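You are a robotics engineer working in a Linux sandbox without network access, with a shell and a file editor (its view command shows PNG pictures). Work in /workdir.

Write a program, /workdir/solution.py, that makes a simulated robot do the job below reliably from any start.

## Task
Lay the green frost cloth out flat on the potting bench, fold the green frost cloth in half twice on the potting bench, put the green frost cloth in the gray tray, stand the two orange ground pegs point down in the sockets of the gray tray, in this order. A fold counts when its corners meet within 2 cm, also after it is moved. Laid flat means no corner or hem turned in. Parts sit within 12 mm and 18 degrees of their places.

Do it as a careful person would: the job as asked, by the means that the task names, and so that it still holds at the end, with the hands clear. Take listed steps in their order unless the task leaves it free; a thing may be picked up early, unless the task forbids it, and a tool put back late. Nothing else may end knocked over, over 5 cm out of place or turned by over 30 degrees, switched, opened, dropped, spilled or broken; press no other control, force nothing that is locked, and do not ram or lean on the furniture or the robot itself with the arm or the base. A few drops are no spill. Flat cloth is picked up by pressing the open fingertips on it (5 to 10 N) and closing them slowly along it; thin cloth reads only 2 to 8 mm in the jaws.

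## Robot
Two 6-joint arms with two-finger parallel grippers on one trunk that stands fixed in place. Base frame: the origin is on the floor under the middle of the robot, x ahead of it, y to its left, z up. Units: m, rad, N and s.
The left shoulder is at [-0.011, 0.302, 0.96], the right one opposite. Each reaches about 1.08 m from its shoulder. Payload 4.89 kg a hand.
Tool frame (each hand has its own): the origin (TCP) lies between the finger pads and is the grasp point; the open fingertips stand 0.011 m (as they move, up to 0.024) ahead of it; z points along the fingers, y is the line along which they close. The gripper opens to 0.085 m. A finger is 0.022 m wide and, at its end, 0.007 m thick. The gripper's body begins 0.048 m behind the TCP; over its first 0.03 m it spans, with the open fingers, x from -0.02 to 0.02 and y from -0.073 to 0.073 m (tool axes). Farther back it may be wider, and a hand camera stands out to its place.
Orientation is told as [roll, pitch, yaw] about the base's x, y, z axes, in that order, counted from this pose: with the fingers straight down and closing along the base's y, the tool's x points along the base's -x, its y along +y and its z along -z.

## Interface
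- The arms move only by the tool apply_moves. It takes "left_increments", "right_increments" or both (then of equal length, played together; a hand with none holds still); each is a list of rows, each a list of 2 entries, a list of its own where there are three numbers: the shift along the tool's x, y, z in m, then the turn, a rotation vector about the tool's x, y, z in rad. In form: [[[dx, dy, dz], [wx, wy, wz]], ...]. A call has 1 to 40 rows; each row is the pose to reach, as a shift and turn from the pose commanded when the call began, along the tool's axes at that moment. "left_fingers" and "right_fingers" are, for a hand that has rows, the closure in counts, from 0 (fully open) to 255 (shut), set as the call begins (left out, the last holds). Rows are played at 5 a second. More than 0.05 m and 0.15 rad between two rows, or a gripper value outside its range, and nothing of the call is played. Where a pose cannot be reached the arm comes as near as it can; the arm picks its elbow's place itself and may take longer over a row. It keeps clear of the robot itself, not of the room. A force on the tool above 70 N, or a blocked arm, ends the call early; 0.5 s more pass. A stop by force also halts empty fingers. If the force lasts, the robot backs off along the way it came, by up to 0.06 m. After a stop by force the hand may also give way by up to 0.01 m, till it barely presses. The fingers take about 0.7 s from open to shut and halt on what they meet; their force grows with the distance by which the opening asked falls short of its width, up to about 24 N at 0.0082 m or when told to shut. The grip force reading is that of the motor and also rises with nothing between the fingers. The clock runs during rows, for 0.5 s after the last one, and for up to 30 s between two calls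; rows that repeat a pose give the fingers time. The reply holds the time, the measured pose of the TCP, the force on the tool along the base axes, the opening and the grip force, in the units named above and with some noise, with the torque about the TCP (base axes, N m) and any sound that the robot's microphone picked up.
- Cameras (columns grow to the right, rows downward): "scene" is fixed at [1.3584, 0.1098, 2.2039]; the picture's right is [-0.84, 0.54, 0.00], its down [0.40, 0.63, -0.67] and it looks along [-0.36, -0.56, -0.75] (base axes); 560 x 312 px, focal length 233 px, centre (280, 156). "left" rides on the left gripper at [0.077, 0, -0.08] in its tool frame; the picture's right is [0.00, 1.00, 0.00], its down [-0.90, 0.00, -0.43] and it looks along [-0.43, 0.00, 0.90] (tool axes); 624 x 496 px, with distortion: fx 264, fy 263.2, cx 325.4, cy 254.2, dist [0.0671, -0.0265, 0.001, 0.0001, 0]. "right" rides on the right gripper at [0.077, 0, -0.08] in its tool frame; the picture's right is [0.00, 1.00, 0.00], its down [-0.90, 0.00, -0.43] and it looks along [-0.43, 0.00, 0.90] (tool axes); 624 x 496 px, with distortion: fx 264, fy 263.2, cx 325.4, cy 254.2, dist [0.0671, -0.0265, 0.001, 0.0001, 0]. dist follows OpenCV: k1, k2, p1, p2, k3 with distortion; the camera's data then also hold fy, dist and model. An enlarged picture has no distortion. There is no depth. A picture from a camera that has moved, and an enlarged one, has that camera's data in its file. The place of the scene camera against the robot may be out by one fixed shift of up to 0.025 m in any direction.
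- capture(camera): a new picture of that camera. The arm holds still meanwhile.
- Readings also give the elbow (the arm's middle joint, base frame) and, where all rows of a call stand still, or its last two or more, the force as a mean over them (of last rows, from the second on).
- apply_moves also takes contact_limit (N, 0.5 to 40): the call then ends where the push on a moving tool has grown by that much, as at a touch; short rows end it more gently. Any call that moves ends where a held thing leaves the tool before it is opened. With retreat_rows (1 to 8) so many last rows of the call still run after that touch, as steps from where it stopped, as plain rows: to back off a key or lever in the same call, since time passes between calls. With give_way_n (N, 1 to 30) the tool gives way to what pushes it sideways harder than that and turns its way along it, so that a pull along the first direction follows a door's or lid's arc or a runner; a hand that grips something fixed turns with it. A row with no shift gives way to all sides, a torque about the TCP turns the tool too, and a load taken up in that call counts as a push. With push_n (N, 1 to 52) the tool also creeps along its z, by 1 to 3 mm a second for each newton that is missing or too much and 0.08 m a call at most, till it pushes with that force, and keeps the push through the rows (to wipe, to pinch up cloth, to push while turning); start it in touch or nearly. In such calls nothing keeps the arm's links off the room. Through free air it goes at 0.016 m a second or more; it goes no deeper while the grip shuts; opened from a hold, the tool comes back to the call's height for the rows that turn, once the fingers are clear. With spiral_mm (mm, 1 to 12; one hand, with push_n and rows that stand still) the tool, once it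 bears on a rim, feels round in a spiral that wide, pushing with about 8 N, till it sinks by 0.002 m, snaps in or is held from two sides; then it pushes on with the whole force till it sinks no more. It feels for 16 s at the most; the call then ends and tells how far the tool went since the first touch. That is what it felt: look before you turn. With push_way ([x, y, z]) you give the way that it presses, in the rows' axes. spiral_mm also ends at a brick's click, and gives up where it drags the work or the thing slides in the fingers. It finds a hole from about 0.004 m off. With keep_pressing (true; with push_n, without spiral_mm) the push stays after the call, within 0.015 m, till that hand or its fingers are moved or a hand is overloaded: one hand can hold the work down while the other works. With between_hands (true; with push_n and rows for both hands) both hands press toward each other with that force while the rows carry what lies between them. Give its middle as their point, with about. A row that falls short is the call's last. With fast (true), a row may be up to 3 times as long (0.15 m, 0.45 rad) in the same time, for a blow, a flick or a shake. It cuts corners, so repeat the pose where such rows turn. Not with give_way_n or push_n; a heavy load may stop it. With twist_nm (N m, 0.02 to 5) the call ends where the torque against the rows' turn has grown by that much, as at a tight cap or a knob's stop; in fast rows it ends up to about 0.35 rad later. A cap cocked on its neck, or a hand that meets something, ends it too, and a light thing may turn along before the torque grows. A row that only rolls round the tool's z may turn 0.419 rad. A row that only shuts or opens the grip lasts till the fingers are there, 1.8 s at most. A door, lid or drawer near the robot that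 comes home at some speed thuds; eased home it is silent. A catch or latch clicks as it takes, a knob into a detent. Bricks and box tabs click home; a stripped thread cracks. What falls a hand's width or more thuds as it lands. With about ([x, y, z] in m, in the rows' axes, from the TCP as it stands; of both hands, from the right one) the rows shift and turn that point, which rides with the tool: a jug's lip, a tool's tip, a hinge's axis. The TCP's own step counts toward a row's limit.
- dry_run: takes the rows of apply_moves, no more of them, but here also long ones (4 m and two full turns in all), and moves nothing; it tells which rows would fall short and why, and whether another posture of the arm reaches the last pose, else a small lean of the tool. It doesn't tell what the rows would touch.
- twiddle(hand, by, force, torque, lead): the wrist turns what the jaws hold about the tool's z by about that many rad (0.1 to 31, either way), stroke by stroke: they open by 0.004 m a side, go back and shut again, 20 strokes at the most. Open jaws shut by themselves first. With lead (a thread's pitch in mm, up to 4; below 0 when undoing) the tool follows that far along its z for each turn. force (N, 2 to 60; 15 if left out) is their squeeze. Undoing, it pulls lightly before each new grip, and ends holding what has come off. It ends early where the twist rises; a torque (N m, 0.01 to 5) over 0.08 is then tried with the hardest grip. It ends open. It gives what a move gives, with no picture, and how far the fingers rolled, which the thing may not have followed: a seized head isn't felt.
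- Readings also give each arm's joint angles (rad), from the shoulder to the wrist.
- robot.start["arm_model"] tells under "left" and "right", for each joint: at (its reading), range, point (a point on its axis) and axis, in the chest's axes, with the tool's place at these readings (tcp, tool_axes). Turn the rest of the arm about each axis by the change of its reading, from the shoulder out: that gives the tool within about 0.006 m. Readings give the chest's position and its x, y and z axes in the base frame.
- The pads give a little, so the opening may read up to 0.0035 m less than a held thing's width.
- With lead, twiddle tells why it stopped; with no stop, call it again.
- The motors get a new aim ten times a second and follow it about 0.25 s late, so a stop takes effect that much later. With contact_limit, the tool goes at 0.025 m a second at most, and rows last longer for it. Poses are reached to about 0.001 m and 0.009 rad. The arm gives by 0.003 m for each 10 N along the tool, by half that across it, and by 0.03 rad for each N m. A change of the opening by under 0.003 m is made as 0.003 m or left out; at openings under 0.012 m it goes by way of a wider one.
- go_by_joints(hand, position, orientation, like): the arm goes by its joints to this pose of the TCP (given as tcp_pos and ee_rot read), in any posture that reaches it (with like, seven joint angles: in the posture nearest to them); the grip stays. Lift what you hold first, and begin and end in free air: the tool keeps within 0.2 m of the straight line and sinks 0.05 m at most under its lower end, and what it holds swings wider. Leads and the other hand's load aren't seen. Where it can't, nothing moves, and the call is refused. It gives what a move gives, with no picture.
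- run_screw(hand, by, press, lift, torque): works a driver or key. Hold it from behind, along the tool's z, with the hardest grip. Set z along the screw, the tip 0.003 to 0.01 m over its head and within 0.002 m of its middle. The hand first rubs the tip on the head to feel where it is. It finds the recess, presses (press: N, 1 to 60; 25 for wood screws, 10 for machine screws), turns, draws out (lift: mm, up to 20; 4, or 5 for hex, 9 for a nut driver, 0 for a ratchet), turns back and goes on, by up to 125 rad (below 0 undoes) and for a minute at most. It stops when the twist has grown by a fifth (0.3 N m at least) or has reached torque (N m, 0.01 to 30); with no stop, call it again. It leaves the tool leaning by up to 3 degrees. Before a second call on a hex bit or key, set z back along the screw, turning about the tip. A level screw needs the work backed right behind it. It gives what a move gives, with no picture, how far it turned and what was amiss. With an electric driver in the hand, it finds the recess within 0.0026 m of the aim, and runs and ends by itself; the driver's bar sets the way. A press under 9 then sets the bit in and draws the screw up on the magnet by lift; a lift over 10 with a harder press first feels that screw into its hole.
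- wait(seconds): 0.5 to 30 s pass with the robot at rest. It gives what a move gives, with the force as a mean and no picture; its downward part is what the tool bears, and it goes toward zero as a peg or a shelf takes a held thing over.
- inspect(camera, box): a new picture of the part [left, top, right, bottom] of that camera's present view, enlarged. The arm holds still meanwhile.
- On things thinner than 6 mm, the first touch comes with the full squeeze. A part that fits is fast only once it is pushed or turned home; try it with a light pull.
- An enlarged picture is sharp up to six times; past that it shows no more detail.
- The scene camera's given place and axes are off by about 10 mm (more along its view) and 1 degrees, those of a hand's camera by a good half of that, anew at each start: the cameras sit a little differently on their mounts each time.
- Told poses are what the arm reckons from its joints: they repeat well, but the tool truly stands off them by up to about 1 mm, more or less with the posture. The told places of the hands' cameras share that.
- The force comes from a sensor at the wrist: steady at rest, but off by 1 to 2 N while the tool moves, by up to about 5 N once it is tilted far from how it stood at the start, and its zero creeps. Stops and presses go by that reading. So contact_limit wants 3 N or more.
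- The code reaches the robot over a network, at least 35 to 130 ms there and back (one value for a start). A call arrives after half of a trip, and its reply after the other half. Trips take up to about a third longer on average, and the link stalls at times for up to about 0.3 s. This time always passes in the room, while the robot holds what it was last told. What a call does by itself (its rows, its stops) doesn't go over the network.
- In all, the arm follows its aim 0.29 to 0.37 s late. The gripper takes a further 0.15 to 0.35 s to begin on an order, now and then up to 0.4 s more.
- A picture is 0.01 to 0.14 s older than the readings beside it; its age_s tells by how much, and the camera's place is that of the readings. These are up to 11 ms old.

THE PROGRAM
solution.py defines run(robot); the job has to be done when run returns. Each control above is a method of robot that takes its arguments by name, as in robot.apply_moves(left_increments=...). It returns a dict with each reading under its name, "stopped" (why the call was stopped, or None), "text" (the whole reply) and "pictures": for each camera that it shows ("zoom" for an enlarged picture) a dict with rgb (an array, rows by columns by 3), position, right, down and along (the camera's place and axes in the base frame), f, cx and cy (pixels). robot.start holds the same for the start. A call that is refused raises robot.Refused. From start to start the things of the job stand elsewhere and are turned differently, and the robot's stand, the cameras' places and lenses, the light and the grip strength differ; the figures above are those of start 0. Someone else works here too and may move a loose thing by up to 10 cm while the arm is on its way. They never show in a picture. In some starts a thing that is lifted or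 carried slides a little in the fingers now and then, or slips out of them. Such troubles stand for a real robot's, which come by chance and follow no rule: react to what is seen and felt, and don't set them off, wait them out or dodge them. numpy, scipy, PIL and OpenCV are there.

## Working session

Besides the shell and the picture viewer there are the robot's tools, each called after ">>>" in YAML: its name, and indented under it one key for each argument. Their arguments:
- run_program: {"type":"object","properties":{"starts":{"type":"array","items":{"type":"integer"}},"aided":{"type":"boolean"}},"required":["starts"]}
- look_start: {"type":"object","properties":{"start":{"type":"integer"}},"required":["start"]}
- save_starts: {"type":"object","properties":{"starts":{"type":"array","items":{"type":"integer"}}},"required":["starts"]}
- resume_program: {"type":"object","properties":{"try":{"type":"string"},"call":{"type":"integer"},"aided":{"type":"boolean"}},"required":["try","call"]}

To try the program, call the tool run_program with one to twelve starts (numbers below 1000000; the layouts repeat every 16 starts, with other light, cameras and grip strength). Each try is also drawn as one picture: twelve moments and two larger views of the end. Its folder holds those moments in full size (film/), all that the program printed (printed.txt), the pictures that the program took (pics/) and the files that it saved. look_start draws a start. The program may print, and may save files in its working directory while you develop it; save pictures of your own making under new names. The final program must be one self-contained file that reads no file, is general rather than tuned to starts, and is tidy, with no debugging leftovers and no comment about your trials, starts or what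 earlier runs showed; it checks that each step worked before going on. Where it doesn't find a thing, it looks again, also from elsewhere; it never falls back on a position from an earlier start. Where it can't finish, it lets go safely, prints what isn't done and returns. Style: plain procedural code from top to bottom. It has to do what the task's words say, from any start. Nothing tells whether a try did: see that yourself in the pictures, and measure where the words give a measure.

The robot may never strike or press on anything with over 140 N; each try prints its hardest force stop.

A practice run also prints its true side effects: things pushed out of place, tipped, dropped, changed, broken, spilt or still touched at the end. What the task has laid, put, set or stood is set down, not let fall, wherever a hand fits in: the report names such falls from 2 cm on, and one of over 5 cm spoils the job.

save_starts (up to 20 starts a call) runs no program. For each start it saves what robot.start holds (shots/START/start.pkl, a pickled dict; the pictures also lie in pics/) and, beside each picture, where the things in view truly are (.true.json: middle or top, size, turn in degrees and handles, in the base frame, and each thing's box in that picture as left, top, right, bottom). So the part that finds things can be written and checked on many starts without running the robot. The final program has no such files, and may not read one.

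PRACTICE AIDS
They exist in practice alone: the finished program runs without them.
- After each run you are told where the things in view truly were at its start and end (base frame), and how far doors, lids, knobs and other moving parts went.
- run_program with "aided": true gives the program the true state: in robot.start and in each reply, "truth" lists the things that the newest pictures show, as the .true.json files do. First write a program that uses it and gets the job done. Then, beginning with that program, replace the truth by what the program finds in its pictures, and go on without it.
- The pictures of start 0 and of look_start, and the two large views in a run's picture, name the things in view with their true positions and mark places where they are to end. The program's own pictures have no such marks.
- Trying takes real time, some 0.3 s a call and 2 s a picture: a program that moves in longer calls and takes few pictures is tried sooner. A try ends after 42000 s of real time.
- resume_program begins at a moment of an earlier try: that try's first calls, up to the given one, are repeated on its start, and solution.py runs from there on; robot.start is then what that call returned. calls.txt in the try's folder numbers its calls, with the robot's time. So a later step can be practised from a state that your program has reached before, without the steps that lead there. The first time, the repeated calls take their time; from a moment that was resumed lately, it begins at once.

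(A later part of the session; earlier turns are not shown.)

```bash
cd /workdir; sed -n 350,392p dev/core.py; cat dev/flat.py
```

```text
def corners_of(line):
    """The outline's points that may be corners of the cloth, with their inward direction and a merit."""
    back, ahead = line - np.roll(line, 16, 0), np.roll(line, -16, 0) - line
    turn = np.arctan2(cross(back, ahead), (back * ahead).sum(1))
    found = []
    for index in np.flatnonzero((turn > 0.9) & (turn == maximum_filter1d(turn, 25, mode="wrap"))):
        onward = np.roll(line, -index, 0)
        sides = onward[4:], onward[::-1][3:]
        a, b = (unit(side[12:20].mean(0) - side[:8].mean(0)) for side in sides)
        angle = np.arctan2(cross(a, b), a @ b)
        if not 0.3 < angle < 2.4:
            continue
        tip = sides[0][:20].mean(0) + a * cross(sides[1][:20].mean(0) - sides[0][:20].mean(0), b) / cross(a, b)
        blunt = np.linalg.norm(line - tip, axis=1).min() * np.tan(angle / 2)
        runs = [straight_run(side) / 1000 for side in sides]
        merit = -abs(angle - 1.55) / 0.25 - max(0, blunt - 0.0012) / 0.001 + np.log(min(*runs, 0.08) / 0.02)
        found.append(SimpleNamespace(place=tip if blunt < 0.003 and angle > 1.1 else line[index], inward=unit(a + b),
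                                     index=index, angle=angle, blunt=blunt, runs=runs, merit=merit))
    return found


def orange_of(view):
    red, green, blue = logs_of(view)
    return np.minimum(red - blue, 3 * (red - green)) * view.shown


def pegs_in(view):
    """The orange pegs lying in a view: the middle of each and the way its point shows."""
    orange, found = orange_of(view), []
    for level in (0.6, 0.52, 0.7, 0.45, 0.85, 0.39, 0.33, 0.27, 1.0, 0.22):
        labels = cv2.connectedComponents((orange > level).astype(np.uint8))[1]
        for label in np.flatnonzero(np.abs(np.bincount(labels.ravel()) * view.cell ** 2 - 0.0018) < 0.0009):
            cells = np.stack([view.x[labels == label], view.y[labels == label]], 1)
            middle = cells.mean(0)
            way = np.linalg.svd(cells - middle, full_matrices=False)[2][0]
            run, side = (cells - middle) @ way, cross(way, cells - middle)
            place = middle + way * (run.max() + run.min()) / 2
            if (0.088 < np.ptp(run) < 0.115 and 0.02 < np.ptp(side) < 0.042
                    and all(np.linalg.norm(place - peg.place) > 0.02 for peg in found)):
                found.append(SimpleNamespace(place=place, way=way * np.sign(run.max() + run.min())))
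    return found




def corners_within(view, line):
    """The outline's corners, but for those that the view's own border makes."""
    inside = cv2.erode(view.shown.astype(np.uint8), np.ones((21, 21)), borderValue=0)
    return [c for c in (corners_of(line) if line is not None else [])
            if inside[tuple(np.clip((c.place - view.corner) / view.cell, 0, len(inside) - 1).astype(int)[::-1])]]


def blunt_corner(line, inward):
    """The outline's outermost point against a direction, taken for a corner that is turned in."""
    return SimpleNamespace(place=line[np.argmin(line @ inward)], inward=unit(inward), merit=-4.0)


def closer_look(hand, corner, yaw, tilt):
    """A corner as it shows from close above it, or None."""
    above = (*(np.array([*corner.place, 0.0]) - 0.125 * attitude(yaw, tilt)[:, 2]), yaw, tilt, 0.0)
    move(**{hand: [lift(hand, 0.12), above]}, step=SWIFT, fingers=0, settle=1)
    view = zoom(hand, corner.place, 0.07, cell=0.0005)
    line = outline_of(view, green_of(view))
    shown('close', view, line)
    if line is None or np.linalg.norm(line - corner.place, axis=1).min() > 0.03:
        return None
    alike = [c for c in corners_within(view, line) if np.linalg.norm(c.place - corner.place) < 0.035 and c.inward @ corner.inward > 0.7]
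    blunt = blunt_corner(line[np.linalg.norm(line - corner.place, axis=1) < 0.035], corner.inward)
    return max(alike + [blunt], key=lambda c: c.merit)


def pick_corner(hand, corner, yaw_near=None, depth=0.016):
    """Look at a corner from close by and pinch it. A thin grip may hold the mere tip, so it is taken anew once."""
    raised = False
    for _ in range(4):
        hold = hold_at(hand, corner.place, corner.inward, depth, yaw_near)
        corner = hold and closer_look(hand, corner, hold.yaw, hold.tilt)
        hold = corner and hold_at(hand, corner.place, corner.inward, depth, yaw_near)
        if not hold:
            note('   no stance', hand, corner and corner.place)
            return False
        opening = pinch(hand, hold)
        if opening > (0.00135 if raised else 0.00175):
            return True
        raised = opening > 0.0008
        depth = 0.015 if raised else min(depth + 0.005, 0.026)
        grip([hand], counts(0.04))
    return False


def slide(hand, start, shift, closing=RIGHTWARD, level=0.0):
    """Press the shut fingertips on something that lies about so high and draw it along.

    Near its base an arm would jam on an outward stroke, so there the fingers trail.
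    """
    stance = pinch_attitude(hand, [start + shift, start], closing, level=level)
    if not stance:
        return
    outward = start - S.shoulder[hand][:2]
    trail = np.interp(np.linalg.norm(outward), (0.48, 0.66), (0.7, 0.0)) * (unit(outward) @ unit(shift) > 0.3)
    angles = leaning(*stance, 0.0, trail * unit(outward))
    way = [lift(hand, 0.14)] + [standing(start, level + z, 0.0, *angles) for z in (0.08, 0.015)]
    move(**{hand: way}, fingers=255, settle=1)
    zero, parts = load_on(hand), 1 + int(np.linalg.norm(shift) / 0.02) * (radius(hand) < 0.5); D.f = []
    touch(hand, standing(start, -0.004, 0.0, *angles))
    for part in range(parts):
        press(hand, zero, load_on(hand) - zero if part else 0.0)
        if not move(**{hand: [(*(S.aim[hand][:2] + shift / parts),)]}, step=0.01, limit=25):
            break
    note('   slide', start.round(3), shift.round(3), np.round(angles, 1), S.now[hand + '_force'], *D.f)
    move(**{hand: [lift(hand, 0.12)]})


def turn_out(corner):
    """Stroke outward with one slanting fingertip just above the cloth, which opens a corner that lies turned in."""
    hold = hold_at("right", corner.place, corner.inward, 0.04)

    def stroke(run, height):
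        return standing(corner.place + run * corner.inward, height, 0.045, hold.yaw, hold.tilt, -0.45 * hold.side)

    move(right=[lift("right", 0.1), stroke(0.035, 0.07), stroke(0.035, 0.012)], fingers=counts(0.045))
    touch("right", stroke(0.035, -0.004))
    level = S.aim["right"][2] - stroke(0.035, 0.0)[2] + 0.0025
    move(right=[stroke(0.035, level), stroke(-0.04, level), stroke(-0.045, 0.03), stroke(-0.02, 0.08)], step=0.012)
    note('   turn out', corner.place.round(3), round(level, 4))


def let_go(*hands, opening=0.06):
    grip(hands, counts(opening), rows=3)
    move(**{h: [(None, None, S.aim[h][2] + 0.1)] for h in hands})


# ------------------------------------------------- the cloth in both hands

def together(pose_of, way):
    """Both hands' ways through some stations, the right wrist giving way outward where the arms would meet."""
    def giving(pose, give):
        tips = np.array(pose[:3]) + TIP * attitude(*pose[3:])[:, 2]
        return tips_at(tips[:2], tips[2], *leaning(*pose[3:], give * unit(tips[:2] - S.shoulder["right"][:2])))

    stations = [max(({"left": pose_of("left", *station), "right": giving(pose_of("right", *station), give)}
                     for give in (0.0, 0.2, 0.4, 0.6, 0.8)), key=lambda poses: min(clearance(poses), 0.18)) for station in way]
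    return {h: [poses[h] for poses in stations] for h in HANDS}


def by_hem(left, across, span, way):
    """Ways for the hands that hold a hem from its left end on, through (distance ahead, height, the cloth's slope)."""
    ahead = np.array([-across[1], across[0]])

    def pose_of(hand, run, height, slope):
        side, square, flat = -1 if hand == "left" else 1, round(np.cos(S.turn[hand])), np.cos(slope) ** 2
        spot = left + run * ahead + (span / 2 + side * (span / 2 - 0.01 * flat)) * across
        yaw = heading(across) + S.turn[hand] + side * abs(square) * np.arctan(np.cos(slope))
        tilt = -side * square * np.arcsin(np.sin(slope) / np.sqrt(2))
        roll = -0.35 * np.cos(yaw) if hand == "left" and not square else 0.0
        swing = side * across * APART[hand] * flat * (span < 0.2)
        if hand == "left" and S.slant:
            swing = -S.slant * flat * unit(across + np.sign(np.cos(slope)) * ahead)
        return tips_at(spot, height, *leaning(yaw, tilt, roll, swing))

    return together(pose_of, way)


def carry(span, way, **options):
    """Lead the held hem, square to the bench, through (x, height, the cloth's slope)."""
    return move(**by_hem(np.array([0.0, SIDE - 0.02 * (span < 0.378)]), RIGHTWARD, span, way), **options)


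def both_hold():
    return all(holds(h) for h in HANDS)


def hang(slope, longest):
    """Lift the cloth in both hands, turn it square to the bench and draw it taut; tells the hands' distance or None."""
    left, right = (tips_of(h)[:2] for h in HANDS)
    span, top = np.linalg.norm(right - left) - 0.03, [(-0.17, LONG + 0.02, PLUMB)]
    move(**by_hem(left, unit(right - left), span, [(0.0, 0.07, (3 * slope + PLUMB) / 4)]), step=0.04)
    if both_hold() and carry(span, top):
        carry(longest, top, step=0.003 if slope else 0.0012, limit=3)
        span = np.linalg.norm(tips_of("left") - tips_of("right")) - 0.003
        note('span %.3f' % span, [(S.now[h + '_opening'], near(h), round(np.degrees(S.aim[h][3]))) for h in HANDS], S.now['right_force']); scene('hang', 0.25, 0.42)
        return span if both_hold() else None
    return None


def lay_away(span):
    """Lay the cloth that hangs by a long hem on the bench, away from the robot, touching down at a shallow angle."""
    start, end, low = EDGE + 0.01, min(0.05, farthest("left", SIDE - 0.02, 0.01, 0.5)), 0.09
    runs = np.linspace(0, end - start, 9)
    falls = np.interp(runs, (0, 0.05, 0.12, 0.205, 0.305), (0.008, 0.026, 0.053, 0.118, 0.224))
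    heights = np.maximum(low, SHORT - falls)
    bends = np.minimum(2.4 * runs, np.interp(heights, (0.07, 0.15, 0.26), (1.0, 0.6, 0.33)))
    if carry(span, [(start, SHORT + 0.02, PLUMB)], settle=4):
        carry(span, [*zip(start + runs, heights, PLUMB + bends), (end, low, 2.95)], step=0.025, settle=1)


# ------------------------------------------------------------- laying flat

def usable(corner):
    x, y = corner.place
    return EDGE + 0.012 < x < 0.22 and -0.76 < y < -0.165 and hold_at("right", corner.place, corner.inward, 0.04)


def comb(span):
    """Let the cloth down before the bench and draw it over the edge, which strokes its lower hem straight."""
    end = min(FAR, farthest("left", SIDE, 0.03, 0.65))
    carry(span, [(EDGE - 0.045, SHORT + 0.03, PLUMB)], settle=4)
    carry(span, [(EDGE - 0.045, min(0.3, end - EDGE - 0.05), PLUMB), (end - 0.08, 0.08, 2.5), (end, 0.022, 2.95)], step=0.025, settle=1)


def trailing_tips():
    """The corners of the cloth that trails from the left hand, first those that may end a long hem from there."""
    line, held = overview(), tips_of("left")[:2]
    tips = [c for c in corners_of(line) if c.inward[0] < -0.3 and c.merit > -4]
    farthest_out = blunt_corner(line, [-1.0, 0.0])
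    tips += [farthest_out] * all(np.linalg.norm(c.place - farthest_out.place) > 0.03 for c in tips)
    tips = [c for c in tips if c.place[0] > EDGE + 0.07 and usable(c)]
    note('tips', [(c.place.round(3), round(np.linalg.norm(c.place - held), 3), round(c.merit, 1)) for c in tips])
    return sorted(tips, key=lambda c: 25 * abs(np.linalg.norm(c.place - held) - LONG + 0.02) - np.clip(c.merit, -2.0, -0.7))[:2]


def next_corner(span):
    """Lay the cloth down toward the robot and move the right hand on to one of the corners that trail."""
    start = min(farthest("left", SIDE - 0.02, 0.29, 1.6), farthest("right", SIDE, 0.0, 0.2) + 0.045, 0.01)
    carry(span, [(start, 0.315, PLUMB)], settle=4)
    carry(span, [(start - 0.14, 0.215, 1.25), (-0.235, 0.05, 0.6)], step=0.025)
    if not both_hold():
        return False
    let_go("right")
    move(left=[(-0.27, -0.185)])
    S.turn = {"left": max(S.turn["left"] - np.pi, -1.25), "right": 0.0}
    tips = trailing_tips() if holds("left") else []
    for tip in tips:
        if pick_corner("right", tip, -1.0):
            if S.now["right_opening"] < 0.0025 or tip is tips[-1]:
                return True
            let_go("right")
    return False


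def spread(slope, longest):
    """With two corners in the hands, go on to a long hem; True if the cloth was laid out by one."""
    span, fresh = hang(slope, longest), slope != PLUMB
    if span and not fresh:
        span = next_corner(span) and hang(np.pi, 0.58)
    if span and span > LONG + 0.015:
        span, fresh = next_corner(span) and hang(np.pi, 0.58), False
    if not span or not 0.378 < span < LONG + 0.015:
        return False
    if fresh and span > 0.39:
        comb(span)
    else:
        lay_away(span)
    scene('away', 0.05, 0.36)
    if not both_hold():
        return False
    let_go(*HANDS, opening=0.07)
    return True


def watch_edge():
    """The outline and corners of what lies on the bench by its front edge, as the left hand sees them."""
    view = zoom("left", (-0.16, -0.28), 0.16)
    line = outline_of(view, green_of(view) * (view.x > EDGE + 0.003))
    shown('tail', view)
    return line, corners_within(view, line)


def take_tail():
    """Draw the cloth that hangs from the right hand over the bench's edge, and take its last corner in the left."""
    crossing, aside = np.array([EDGE, -0.235]), along(-0.9)
    for height in (0.38, 0.27):
        park("left")
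        move(right=[(*lift("right", 0.32), None, 0, 0), (-0.2, -0.3, 0.62, 0.9), (*(crossing - 0.05 * DRAG),)], settle=4)
        move(right=[(None, None, height), (*(crossing + (height - 0.04) * DRAG), 0.24)], step=0.03)
        if not holds("right"):
            return False
        move(left=[eye_pose("left", (-0.25, -0.1, 0.3), 0.0, 0.0)], step=SWIFT, fingers=0, settle=1)
        for _ in range(6):
            line = watch_edge()[0]
            if line is None or line[:, 0].min() > EDGE + 0.025:
                break
            pull = 0.022 if line[:, 0].min() > EDGE + 0.006 else 0.045
            move(right=[(*(S.aim["right"][:3] + pull * np.array([*DRAG, 0.3])),)], step=0.02, settle=1)
        reach, height = min(np.linalg.norm(S.aim["right"][:2] - crossing), 0.46), S.aim["right"][2] - 0.05
        for more in (0.0, 0.06):
            move(right=[(*(crossing + (reach + more) * aside), height, 0.65)])
            tail = min(watch_edge()[1], key=lambda c: c.place @ DRAG - 0.012 * max(c.merit, -3), default=None)
            note('tail', tail and (tail.place.round(3), round(tail.merit, 1)), near('right'))
            if not holds("right"):
                return False
            if tail and tail.place[0] > EDGE + 0.012 and -0.335 < tail.place[1] < -0.165:
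                if pick_corner("left", tail, 0.8):
                    return True
                break
    move(right=[(None, None, 0.06)])
    let_go("right")
    return False


def make_room(corner):
    """Lean the right hand about its fingertips if its arm would bar the left one from a corner."""
    if clearance({"left": (*corner.place, 0.12, 0.8, 0.3, 0.0)}) < 0.21:
        move(right=[tips_at(tips_of("right")[:2], 0.02, S.aim["right"][3], -0.55)])


def take_hem(hem):
    """Take the near hem's left and right corner in the two hands, or else nothing."""
    left, right = hem
    way = heading(right.place - left.place)
    if not pick_corner("right", right, way + np.pi / 4):
        return False
    make_room(left)
    if not pick_corner("left", left, 0.8):
        let_go("right")
        return False
    S.turn = {"left": np.pi * round((S.aim["left"][3] - way + np.pi / 4) / np.pi), "right": 0.0}
    return True


def box_of(line):
    """The outline's near left, far left, far right and near right corners."""
    return np.array([line[np.argmax(line @ way)] for way in ([-1, 1], [1, 1], [1, -1], [-1, -1])])


def area_of(line):
    return cross(line, np.roll(line, -1, 0)).sum() / 2


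def four_corners(line):
    """Where the outline's four sides would meet, in the order of its box, and how far the cloth keeps from there."""
    corners = []
    for outward in ([-1, 1], [1, 1], [1, -1], [-1, -1]):
        onward = np.roll(line, -np.argmax(line @ outward), 0)
        (p, a), (q, b) = ((side[35:65].mean(0), unit((side[65:95] - side[35:65]).mean(0))) for side in (onward, onward[::-1]))
        tip = p + a * cross(q - p, b) / cross(a, b) if abs(a @ b) < 0.3 else onward[0] + 0.03 * unit(outward)
        gaps = np.linalg.norm(line - tip, axis=1)
        corners.append(SimpleNamespace(tip=tip, gap=gaps.min(), place=line[gaps.argmin()], inward=-unit(outward)))
    return corners


def tidy_up(line, done):
    """If the cloth lies open by a long hem, turn out a corner, draw it on from the edge or stretch a side; True if so."""
    box, corners, share = box_of(line), four_corners(line), area_of(line) / SHORT / LONG
    far, lags = box[1:3], FAR - box[1:3, 0]
    if not (LONG - 0.06 < far[0, 1] - far[1, 1] < LONG + 0.02 and area_of(line) > -0.85 * area_of(box)):
        return False
    overhangs = line[:, 0].min() < EDGE + 0.014
    ears = [c for c in corners if c.gap > 0.011 and not times_in(done["ears"], c.place) and usable(c)]
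    lack, end, start = max((length - np.linalg.norm(corners[a].tip - corners[b].tip), a, b)
                           for a, b, length in ((3, 0, LONG), (2, 1, LONG), (1, 0, SHORT), (2, 3, SHORT)))
    if ears and (overhangs or share > 0.92) and len(done["ears"]) < 5:
        done["ears"].append(ears[0].place)
        turn_out(ears[0])
    elif overhangs and lags.max() > 0.004 and len(done["pulls"]) < 8:
        side = lags.argmax()
        spot = line[np.argmin(np.linalg.norm(line - far[side] - 0.18 * (far[1 - side] - far[side]), axis=1))] - [0.03, 0.0]
        run = min(lags[side], np.ptp(lags) + 0.05, 0.09)
        aside = np.clip(SIDE + 0.005 - LONG / 2 - far[:, 1].mean(), -0.02, 0.02) + (-0.1 if side else 0.1) * run
        done["pulls"].append(spot)
        slide("right", spot, np.array([run, aside]))
    elif not overhangs and share > 0.88 and 0.012 < lack < 0.07 and len(done["stretches"]) < 2:
        done["stretches"].append(corners[end].place)
        slide("right", corners[end].place + 0.04 * corners[end].inward, lack * unit(corners[end].tip - corners[start].tip))
    else:
        return False
    return True


def near_hem(line):
    """The two ends of the outline's near side, be they sound corners or not; None if they make no hem."""
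    ends = []
    for inward in ([1.0, -1.0], [1.0, 1.0]):
        blunt = blunt_corner(line, inward)
        ends.append(max([blunt] + [c for c in corners_of(line) if np.linalg.norm(c.place - blunt.place) < 0.025
                                   and c.inward @ blunt.inward > 0.8], key=lambda c: c.merit))
    hem = ends[1].place - ends[0].place
    return ends if 0.27 < -hem[1] < LONG + 0.02 and abs(hem[0]) < 0.15 else None


def draw_off_board(hem):
    """If a hem's left corner lies on the board, draw the hem to the right by its other corner."""
    left, right = hem
    if left.place[1] < -0.168 or not usable(right):
        return False
    slide("right", right.place + 0.035 * right.inward, (left.place[1] + 0.21) * RIGHTWARD)
    return True


def dent_of(line):
    """How far the outline strays from four straight sides."""
    box = np.array([c.tip for c in four_corners(line)])
    return np.abs([cross(line - a, unit(b - a)) for a, b in zip(box, np.roll(box, 1, 0))]).min(0).max()


def lies_flat(line):
    box = box_of(line)
    return (area_of(line) > 0.965 * SHORT * LONG and max(c.gap for c in four_corners(line)) <= 0.011 and dent_of(line) < 0.016
            and np.linalg.norm(box[0] - box[3]) > LONG - 0.03 and box[0, 1] > -0.3 and line[:, 0].min() > S.brink + 0.005)


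def lies_folded(line):
    return area_of(line) < 0.58 * SHORT * LONG and len(line) > 600 and dent_of(line) < 0.02 and max(c.gap for c in four_corners(line)) < 0.025


def take_any(line, tried):
    """Take the likeliest corner in the right hand, or else any part of the cloth's edge; of folds, the top layer."""
    corner = max(filter(usable, corners_of(line)), key=lambda c: c.merit - 3 * times_in(tried, c.place), default=None)
    sound = corner and times_in(tried, corner.place) < 2
    if not sound:
        sides = np.roll(line, -8, 0) - np.roll(line, 8, 0)
        edge = [SimpleNamespace(place=p, inward=along(heading(side) + np.pi / 2)) for p, side in zip(line[::20], sides[::20])]
        edge.sort(key=lambda e: times_in(tried, e.place) - np.linalg.norm(e.place - line.mean(0)))
        corner = next(filter(usable, edge), None)
    if corner is None:
        out_of_tray()
        return
    tried.append(corner.place)
    if sound and not lies_folded(line):
        pick_corner("right", corner)
        return
    hold = hold_at("right", corner.place + 0.02 * corner.inward * bool(sound), corner.inward, 0.035)
    if hold:
        pinch("right", hold, roll=0.0)


def times_in(tried, place):
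    return sum(np.linalg.norm(place - earlier) < 0.015 for earlier in tried)


def put_down(hand):
    """Lay what a hand holds on the free part of the bench."""
    park(other(hand))
    y = next((y for y in (-0.33, -0.28) if clearance({hand: (-0.17, y, 0.56, 0, 0, 0)}) > 0.19), -0.24)
    move(**{hand: [(*lift(hand, 0.3), None, 0, 0), (-0.17, y, 0.56, 0.0)]}, settle=2)
    move(**{hand: [(None, None, 0.25), (min(0.0, farthest(hand, y, 0.0, 0.5)), y, 0.05)]}, step=0.035)
    let_go(hand)


def free_left():
    """Put down what the left hand holds, unless the right holds it too, and get that hand out of the way."""
    S.slant = 0.0
    if both_hold():
        let_go("left")
    elif holds("left"):
        put_down("left")
    park("left")


def lay_flat():
    """Open the cloth till it lies flat with a long hem toward the robot; tells its outline."""
    tried, done, laid, passes = [], defaultdict(list), False, 0
    while S.now["time"] < PATIENCE:
        free_left()
        if not holds("right"):
            line = overview()
            note('area %.2f' % (area_of(line) / SHORT / LONG), *(['gaps', [round(c.gap * 1000) for c in four_corners(line)], 'dent %.0f' % (dent_of(line) * 1000), 'T', D.truth and D.truth['lies_open']] if area_of(line) > 0.8 * SHORT * LONG else []))
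            if lies_flat(line):
                return line
            if tidy_up(line, done):
                continue
            share = area_of(line) / SHORT / LONG
            hem = near_hem(line) if (share > 0.3 if laid else share > 0.55 and not lies_folded(line)) else None
            done, passes = defaultdict(list), passes + 1
            if hem and passes < 6 and draw_off_board(hem):
                continue
            if hem and passes < 6 and all(map(usable, hem)):
                laid = not take_hem(hem) or spread(0.0, np.linalg.norm(hem[0].place - hem[1].place) + 0.04)
                continue
            take_any(line, tried)
        laid, passes = False, 0
        if holds("right") and take_tail():
            S.turn = {h: np.pi / 2 for h in HANDS}
            laid = spread(PLUMB, 0.6)
    raise Unfinished("the cloth does not lie flat")
```

```bash
cd /workdir; cat dev/fold.py dev/final.py dev/main.py
```

```text
# ----------------------------------------------------------------- folding

INSET = 0.015
LETTING_OVER = ((-0.04, 0.0), (0.0, 0.0), (0.05, 0.0035), (0.09, 0.015), (0.15, 0.056), (0.2, 0.11), (0.255, 0.175))
TURNING_BACK = ((0.245, 0.16, 1.45), (0.19, 0.15, 1.1), (0.1, 0.15, 0.8))


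def lead(left, across, span, way, **options):
    """Lead the held hem along a way that is counted from a place for its left end."""
    return move(**by_hem(left, across, span, way), **options)


def held_hem():
    """The left fingertips' place, and the direction and length of the line from there to the right ones."""
    left, right = (tips_of(h)[:2] for h in HANDS)
    return left, unit(right - left), np.linalg.norm(right - left)


def side_edge(spot):
    """Where the left side of the cloth that lies about a spot runs, seen by the hand with the better view."""
    found = []
    for hand in HANDS:
        lens = lens_now(hand)
        column, row = project(lens, S.fix[hand], np.array([*spot, 0.0]))
        if 30 < column < 594 and 30 < row < (460 if abs(column - lens["cx"]) > 110 else FINGERS_ROW - 15):
            view = zoom(hand, spot + 0.02 * RIGHTWARD, 0.085, cell=0.0006, lowest=496)
            line = outline_of(view, green_of(view) * (np.abs(view.x - spot[0]) < 0.012))
            eye = camera(lens, S.fix[hand])[0]
            shown('low', view)
            if line is not None:
                found.append((abs(eye[1] - spot[1]) / eye[2], line[:, 1].max()))
                note('   by', hand, round(column), round(row), eye.round(3), found[-1][1].round(4))
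    return min(found)[1] if found else spot[1]


def scooping(spot, height, opening, way, slant):
    """The pose of a hand, slanting along a way, that has the end of its lower finger over a spot, at a height."""
    angles = leaning(heading(way) + np.pi / 2, 0.0, 0.0, -slant * way)
    axes = attitude(*angles)
    return (*(np.array([*spot, height]) - ahead_at(opening) * axes[:, 2] + opening / 2 * np.sign(axes[2, 1]) * axes[:, 1]), *angles)


def scooping_line():
    """How far left by the bench's edge the left arm can still take a corner from below."""
    for y in np.arange(SIDE - 0.01, -0.3, -0.005):
        if within_reach("left", scooping(np.array([S.brink - 0.036, y + 0.01]), 0.0, 0.07, along(-np.pi / 4), 0.65)):
            break
    return y


def scoop(hand, corner, inset):
    """Take a left corner that overhangs the bench's edge by its faces, with one finger from below; tells the opening.

    The fingers close in small steps and the hand follows each, so that the lower finger never leaves the cloth.
    """
    above = (*corner.place, 0.125, 0.0, 0.0, 0.0)
    move(**{hand: [lift(hand, 0.12), above]}, step=SWIFT, fingers=0, settle=1)
    view = zoom(hand, corner.place, 0.07, cell=0.0005); shown('close', view)
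    line = outline_of(view, green_of(view) * (view.x < S.brink + 0.012))
    if line is None:
        return 0.0
    spot = np.array([S.brink - 0.011, line[:, 1].max() - inset])
    S.beyond = spot[0] - line[line[:, 1] > spot[1] - 0.01, 0].min() + 0.003
    if S.beyond < 0.002:
        note('   no overhang', S.beyond); pairs('   before')
        return 0.0
    for slant, skew in ((s, k) for k in (0.0, -0.2, 0.2, -0.4) for s in (SLANT, 0.8, 0.7, 0.6)):
        way = along(skew - np.pi / 4)
        stages = [scooping(spot - back * way, height, 0.07, way, slant) for back, height in
                  ((0.035, 0.05), (0.035, -0.002), (0.025, -0.028), (0.0, -0.037), (0.0, -0.018), (0.007, -0.003), (0.0, 0.002))]
        if all(within_reach(hand, pose) for pose in stages) and can_go(hand, *stages):
            break
    note('   scoop', hand, spot.round(3), 'beyond %.3f' % S.beyond, slant, skew); pairs('   before')
    move(**{hand: stages[:2]}, fingers=counts(0.07))
    for leg in (stages[2:4], stages[4:]):
        move(**{hand: leg}, step=0.012, limit=5)
    for opening in (0.06, 0.05, 0.039, 0.027, 0.014):
        grip([hand], counts(opening), rows=1)
        move(**{hand: [scooping(spot, 0.004, opening, way, slant)]})
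    grip([hand], 255)
    move(**{hand: [scooping(spot, 0.019, 0.0, way, slant)]}, settle=1)
    note('   scooped', S.now[hand + '_opening'], inhand(hand))
    return S.now[hand + "_opening"]


def release(hand, opening):
    """Open a hand a little and draw it back along its fingers, which leaves a corner where it is."""
    move(**{hand: [(None, None, S.aim[hand][2] + 0.01)]}, fingers=counts(opening), settle=3)
    move(**{hand: [(*(S.aim[hand][:3] - 0.08 * tool(hand)[1][:, 2]),)]}, step=0.018)


def take_stack(hand, corner, inset, least):
    """Scoop up corners that lie on each other. They are all in the jaws, so close together, if these read enough."""
    for _ in range(3):
        opening = scoop(hand, corner, inset)
        if opening >= least:
            return True
        release(hand, 0.045)
        if opening < 0.0008:
            break
    return False


def take_middles(line):
    """Pinch up the middles of the two short hems, drawing the cloth nearer first if the left arm falls short."""
    for _ in range(6):
        near_left, far_left, far_right, near_right = (c.tip for c in four_corners(line))
        ahead = unit(far_left + far_right - near_left - near_right)
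        inside = 0.012 * np.array([ahead[1], -ahead[0]])
        left = far_left + SHORT / 2 * unit(near_left - far_left) + inside
        right = far_right + SHORT / 2 * unit(near_right - far_right) - inside
        for nearer in np.arange(0, 0.3, 0.01):
            hold = hold_at("left", left - [nearer, 0.0], ahead, 0.0, np.pi / 2)
            if hold and abs(along(hold.yaw) @ ahead) < 0.31:
                break
        if nearer == 0:
            first = hold_at("right", right, ahead, 0.0, -np.pi / 2)
            return first and pinch("right", first, 0.0) > 0.0014 and pinch("left", hold, 0.0) > 0.0014
        start = np.maximum((near_left + near_right) / 2 + [0.025, 0.0], [S.brink + 0.065, -1.0])
        slide("right", start, np.array([max(-nearer - 0.012, S.brink + 0.015 - start[0]), 0.0]))
        line = overview()
    return False


def by_ridge(left, across, way, stances):
    """Ways for the hands that hold a ridge from its left end on, through (distance ahead, height, the wrists' lean)."""
    ahead = np.array([-across[1], across[0]])

    def pose_of(hand, run, height, lean):
        offset, turn, tilt = stances[hand]
        swing = lean * ahead * (0.4 if hand == "left" else 1.0)
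        return tips_at(left + run * ahead + offset * across, height, *leaning(heading(across) + turn, tilt, 0.0, swing))

    return together(pose_of, way)


def first_fold(line):
    """Lift the flat cloth along its middle, so that its halves hang together, and draw it on again over the edge."""
    if not take_middles(line):
        let_go(*HANDS)
        return False
    left, across, span = held_hem()
    span = max(span, LONG - 0.03)
    stances = {h: (span * (h == "right"), np.pi * round((S.aim[h][3] - heading(across)) / np.pi), S.aim[h][4]) for h in HANDS}
    move(**by_ridge(left, across, [(0.0, 0.08, 0.0), (0.0, 0.2, 0.0)], stances), step=0.03)
    left = np.array([S.brink - 0.023, min(scooping_line(), SIDE - 0.02) - 0.012])
    move(**by_ridge(left, RIGHTWARD, [(-0.007, 0.2, 0.0)], stances), step=0.035, settle=4); scene('hang', 0.1, 0.33)
    move(**by_ridge(left, RIGHTWARD, [(-0.007, 0.13, 0.0)], stances), step=0.03)
    move(**by_ridge(left, along(0.05 - np.pi / 2), [(0.04, 0.11, 0.2), (0.11, 0.06, 0.5), (0.168, 0.02, 0.7)], stances),
         step=0.02, settle=1)
    held = both_hold()
    release("right", 0.03)
    release("left", 0.03)
    free_left()
    return held


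def folded_to(length):
    """The corners of the cloth if it lies half its breadth by so long, else None."""
    line = overview()
    corners = four_corners(line); boxed('FOLD', line)
    return corners if abs(area_of(line) / (length * SHORT / 2) - 1) < 0.09 and dent_of(line) < 0.025 else None


def pick_fold(corner):
    """Pinch the strip's closed corner across the fold, which takes both layers equally far from the hem."""
    for depth in (0.012, 0.012, 0.016):
        hold = hold_at("right", corner.place, corner.inward, 0.018, -0.8)
        corner = hold and closer_look("right", corner, hold.yaw, hold.tilt)
        if not corner:
            return False
        lengthwise, crosswise = (along(heading(corner.inward) + turn) for turn in (np.pi / 4, -np.pi / 4))
        hold = hold_at("right", corner.place + 0.014 * lengthwise, crosswise, depth, -1.5)
        if hold and pinch("right", hold) > 0.0017:
            return True
        grip(["right"], counts(0.04))
    return False


def take_end(loose, closed):
    """Hang the strip by the two corners of its left end; tells the hands' distance, or None."""
    park("right")
    if not take_stack("left", loose, INSET, 0.0019) or not pick_fold(closed):
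        return None
    S.turn, S.slant = {h: 0.0 for h in HANDS}, SLANT
    left, _, span = held_hem()
    span -= 0.002
    lead(left + [0.03, 0.0], along(-0.6), span, [(0.0, 0.15, 2.2)], step=0.04)
    lead(np.array([-0.2, SIDE - 0.05]), RIGHTWARD, span, [(0.0, LONG + 0.03, PLUMB)])
    scene('hang', 0.25, 0.42); note('span %.3f' % span, [(S.now[h + '_opening'], inhand(h)) for h in HANDS])
    return span if both_hold() else None


def second_fold():
    """Let the strip's lower end just over the bench's edge, lay more than half of it down and roll the rest back."""
    corners = folded_to(LONG)
    span = corners and take_end(*corners[:2])
    if not span:
        return False
    left, drop = np.array([S.brink, min(scooping_line(), SIDE - 0.06)]), LONG - INSET - 0.016
    lead(left, RIGHTWARD, span, [(-0.04, LONG + 0.02, PLUMB)], settle=5)
    lead(left, RIGHTWARD, span, [(run, drop - fall, PLUMB) for run, fall in LETTING_OVER], step=0.02)
    lead(left, RIGHTWARD, span, TURNING_BACK, step=0.025, settle=1)
    if not both_hold():
        return False
    plumb = left[1] + 0.013
    side = side_edge(np.array([S.brink + 0.018, plumb]))
    skew = np.clip((plumb - side) / LONG, -0.12, 0.12)
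    left, across = np.array([S.brink - 0.023, side - S.beyond + 0.004]), along(2 * skew - np.pi / 2)
    pairs('look %.3f' % (plumb - side))
    lead(left, across, span + 0.008, [(0.06, 0.09, 0.4), (INSET + 0.02, 0.03, 0.2), (INSET + 0.001, 0.014, 0.2)],
         step=0.02, settle=1)
    scene2('rel', [*(left + 0.09 * RIGHTWARD), 0.0], 0.2); note('   in', inhand('left'), '|', inhand('right'))
    held = both_hold()
    release("right", 0.045)
    release("left", 0.025)
    free_left()
    return held


def into_tray():
    """Take the packet by its four corners, hang it over the tray and lay it in."""
    corners = folded_to(LONG / 2); spread_of('F2')
    if not corners:
        return False
    corner, _, opposite, _ = corners
    size, corner.inward = np.hypot(SHORT, LONG) / 2, unit(opposite.tip - corner.tip)
    park("right")
    tray = S.tray = find_tray()
    way = along(tray.yaw - np.arctan2(SHORT, LONG))
    far = tray.middle + size / 2 * way - [0.008, 0.006]
    hand = min(HANDS, key=lambda h: cdist([corner.place, far], [S.shoulder[h][:2]]).max())
    park(other(hand))
    if not take_stack(hand, corner, 0.02, 0.0038 if S.now["time"] < 0.6 * PATIENCE else 0.0034):
        return False
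    yaw, drop = heading(corner.inward) + np.pi / 2, size - 0.022
    move(**{hand: [tips_at(corner.place + run * corner.inward, height, yaw, 0.0) for run, height in ((0.06, 0.09), (0.14, 0.2), (0.13, 0.37))]
            + [tips_at(far + 0.025 * way, 0.37, heading(way) + np.pi / 2, 0.0)]}, step=0.035, settle=4)
    scene2('hung', [*far, 0.2], 0.25); spread_of('hung'); note('   in', S.now[hand + '_opening'], inhand(hand))
    slope = ((-0.025, drop + 0.01, 0.0), (0.02, drop - 0.01, 0.0), (0.08, drop - 0.045, 0.1), (0.17, drop - 0.13, 0.3),
             (drop - 0.045, 0.08, 0.45), (drop - 0.018, 0.04, 0.45))
    move(**{hand: [tips_at(far - run * way, height, *leaning(heading(way) + np.pi / 2, 0.0, 0.0, -slant * way))
                   for run, height, slant in slope]}, step=0.02, settle=1)
    release(hand, 0.03)
    return True


def seen_in_tray():
    """The outline of the cloth in or on the tray; None if it does not show there."""
    hand = min(HANDS, key=lambda h: np.linalg.norm(S.shoulder[h][:2]))
    park(other(hand))
    look_over(hand, (S.tray.middle[0] - 0.03, S.tray.middle[1], 0.4), -0.15, 0.15)
    view = zoom(hand, S.tray.middle, 0.17, 0.025, 0.0006)
    line = outline_of(view, green_of(view))
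    shown('tray', view); spread_of('tray'); line is not None and len(line) > 100 and boxed('TRAY', line)
    return line if line is not None and len(line) > 100 else None


def lies_in_tray():
    """Whether the cloth lies within the tray's walls as a neat quarter of itself."""
    line = seen_in_tray()
    if line is None:
        return False
    inside = np.abs((line - S.tray.middle) @ np.array([along(S.tray.yaw), along(S.tray.yaw + np.pi / 2)]).T) < (0.14, 0.12)
    return (inside.all() and abs(area_of(line) / (SHORT * LONG / 4) - 1) < 0.07
            and max(c.gap for c in four_corners(line)) < 0.014 and dent_of(line) < 0.014)


def out_of_tray():
    """Pinch the cloth that lies in the tray, by its near left corner if that works, and lift it clear."""
    line = seen_in_tray()
    if line is None:
        raise Unfinished("the cloth lies out of reach")
    corner = box_of(line)[0]
    inward = unit(line.mean(0) - corner)
    for depth in (0.04, 0.07, 0.1):
        spot = S.tray.middle + np.clip(corner + depth * inward - S.tray.middle, (-0.09, -0.07), (0.09, 0.07))
        for hand in HANDS[::-1]:
            park(other(hand))
            hold = hold_at(hand, spot, inward, 0.0, level=0.02)
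            if hold and abs(hold.tilt) < 0.25 and pinch(hand, hold, 0.0, 0.05) > 0.0014:
                move(**{hand: [(None, None, 0.2), (-0.12, -0.05, 0.56, None, 0.0, 0.0)]})
                return


# ----------------------------------------------------------------- the job

def stow_cloth():
    """Lay the cloth flat, fold it twice and put it in the tray; a step that fails its check begins the whole anew."""
    while True:
        if first_fold(lay_flat()) and second_fold() and into_tray():
            if lies_in_tray():
                return
            out_of_tray()


def run(robot):
    undone = ["laying the cloth flat, folding it and putting it in the tray", "standing the pegs"]
    try:
        wake(robot)
        survey()
        stow_cloth()
        undone.pop(0)
        stand_pegs()
    except (Unfinished, robot.Refused) as trouble:
        free_left()
        if holds("right"):
            put_down("right")
        print(f"Stopped, as {trouble}. Not done: {'; '.join(undone)}.")


def run(robot):
    global PATIENCE
    boot(robot); PATIENCE = 1e4; END = 1350
    global lay_flat
    try:
        while True:
            PATIENCE = END; line = lay_flat(); PATIENCE = 1e4
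            boxed('FLAT', line)
            ok = first_fold(line) and second_fold() and into_tray()
            note('RESULT', ok)
            if ok:
                good = lies_in_tray(); note('VERDICT', good)
                if S.now['time'] > END - 330:
                    break
                out_of_tray()
    except Unfinished as e:
        note('UNFINISHED', e)
        free_left()
        if holds("right"):
            put_down("right")
    try:
        stand_pegs(); note('PEGS')
    except Unfinished as e:
        note('UNFINISHED', e)
```

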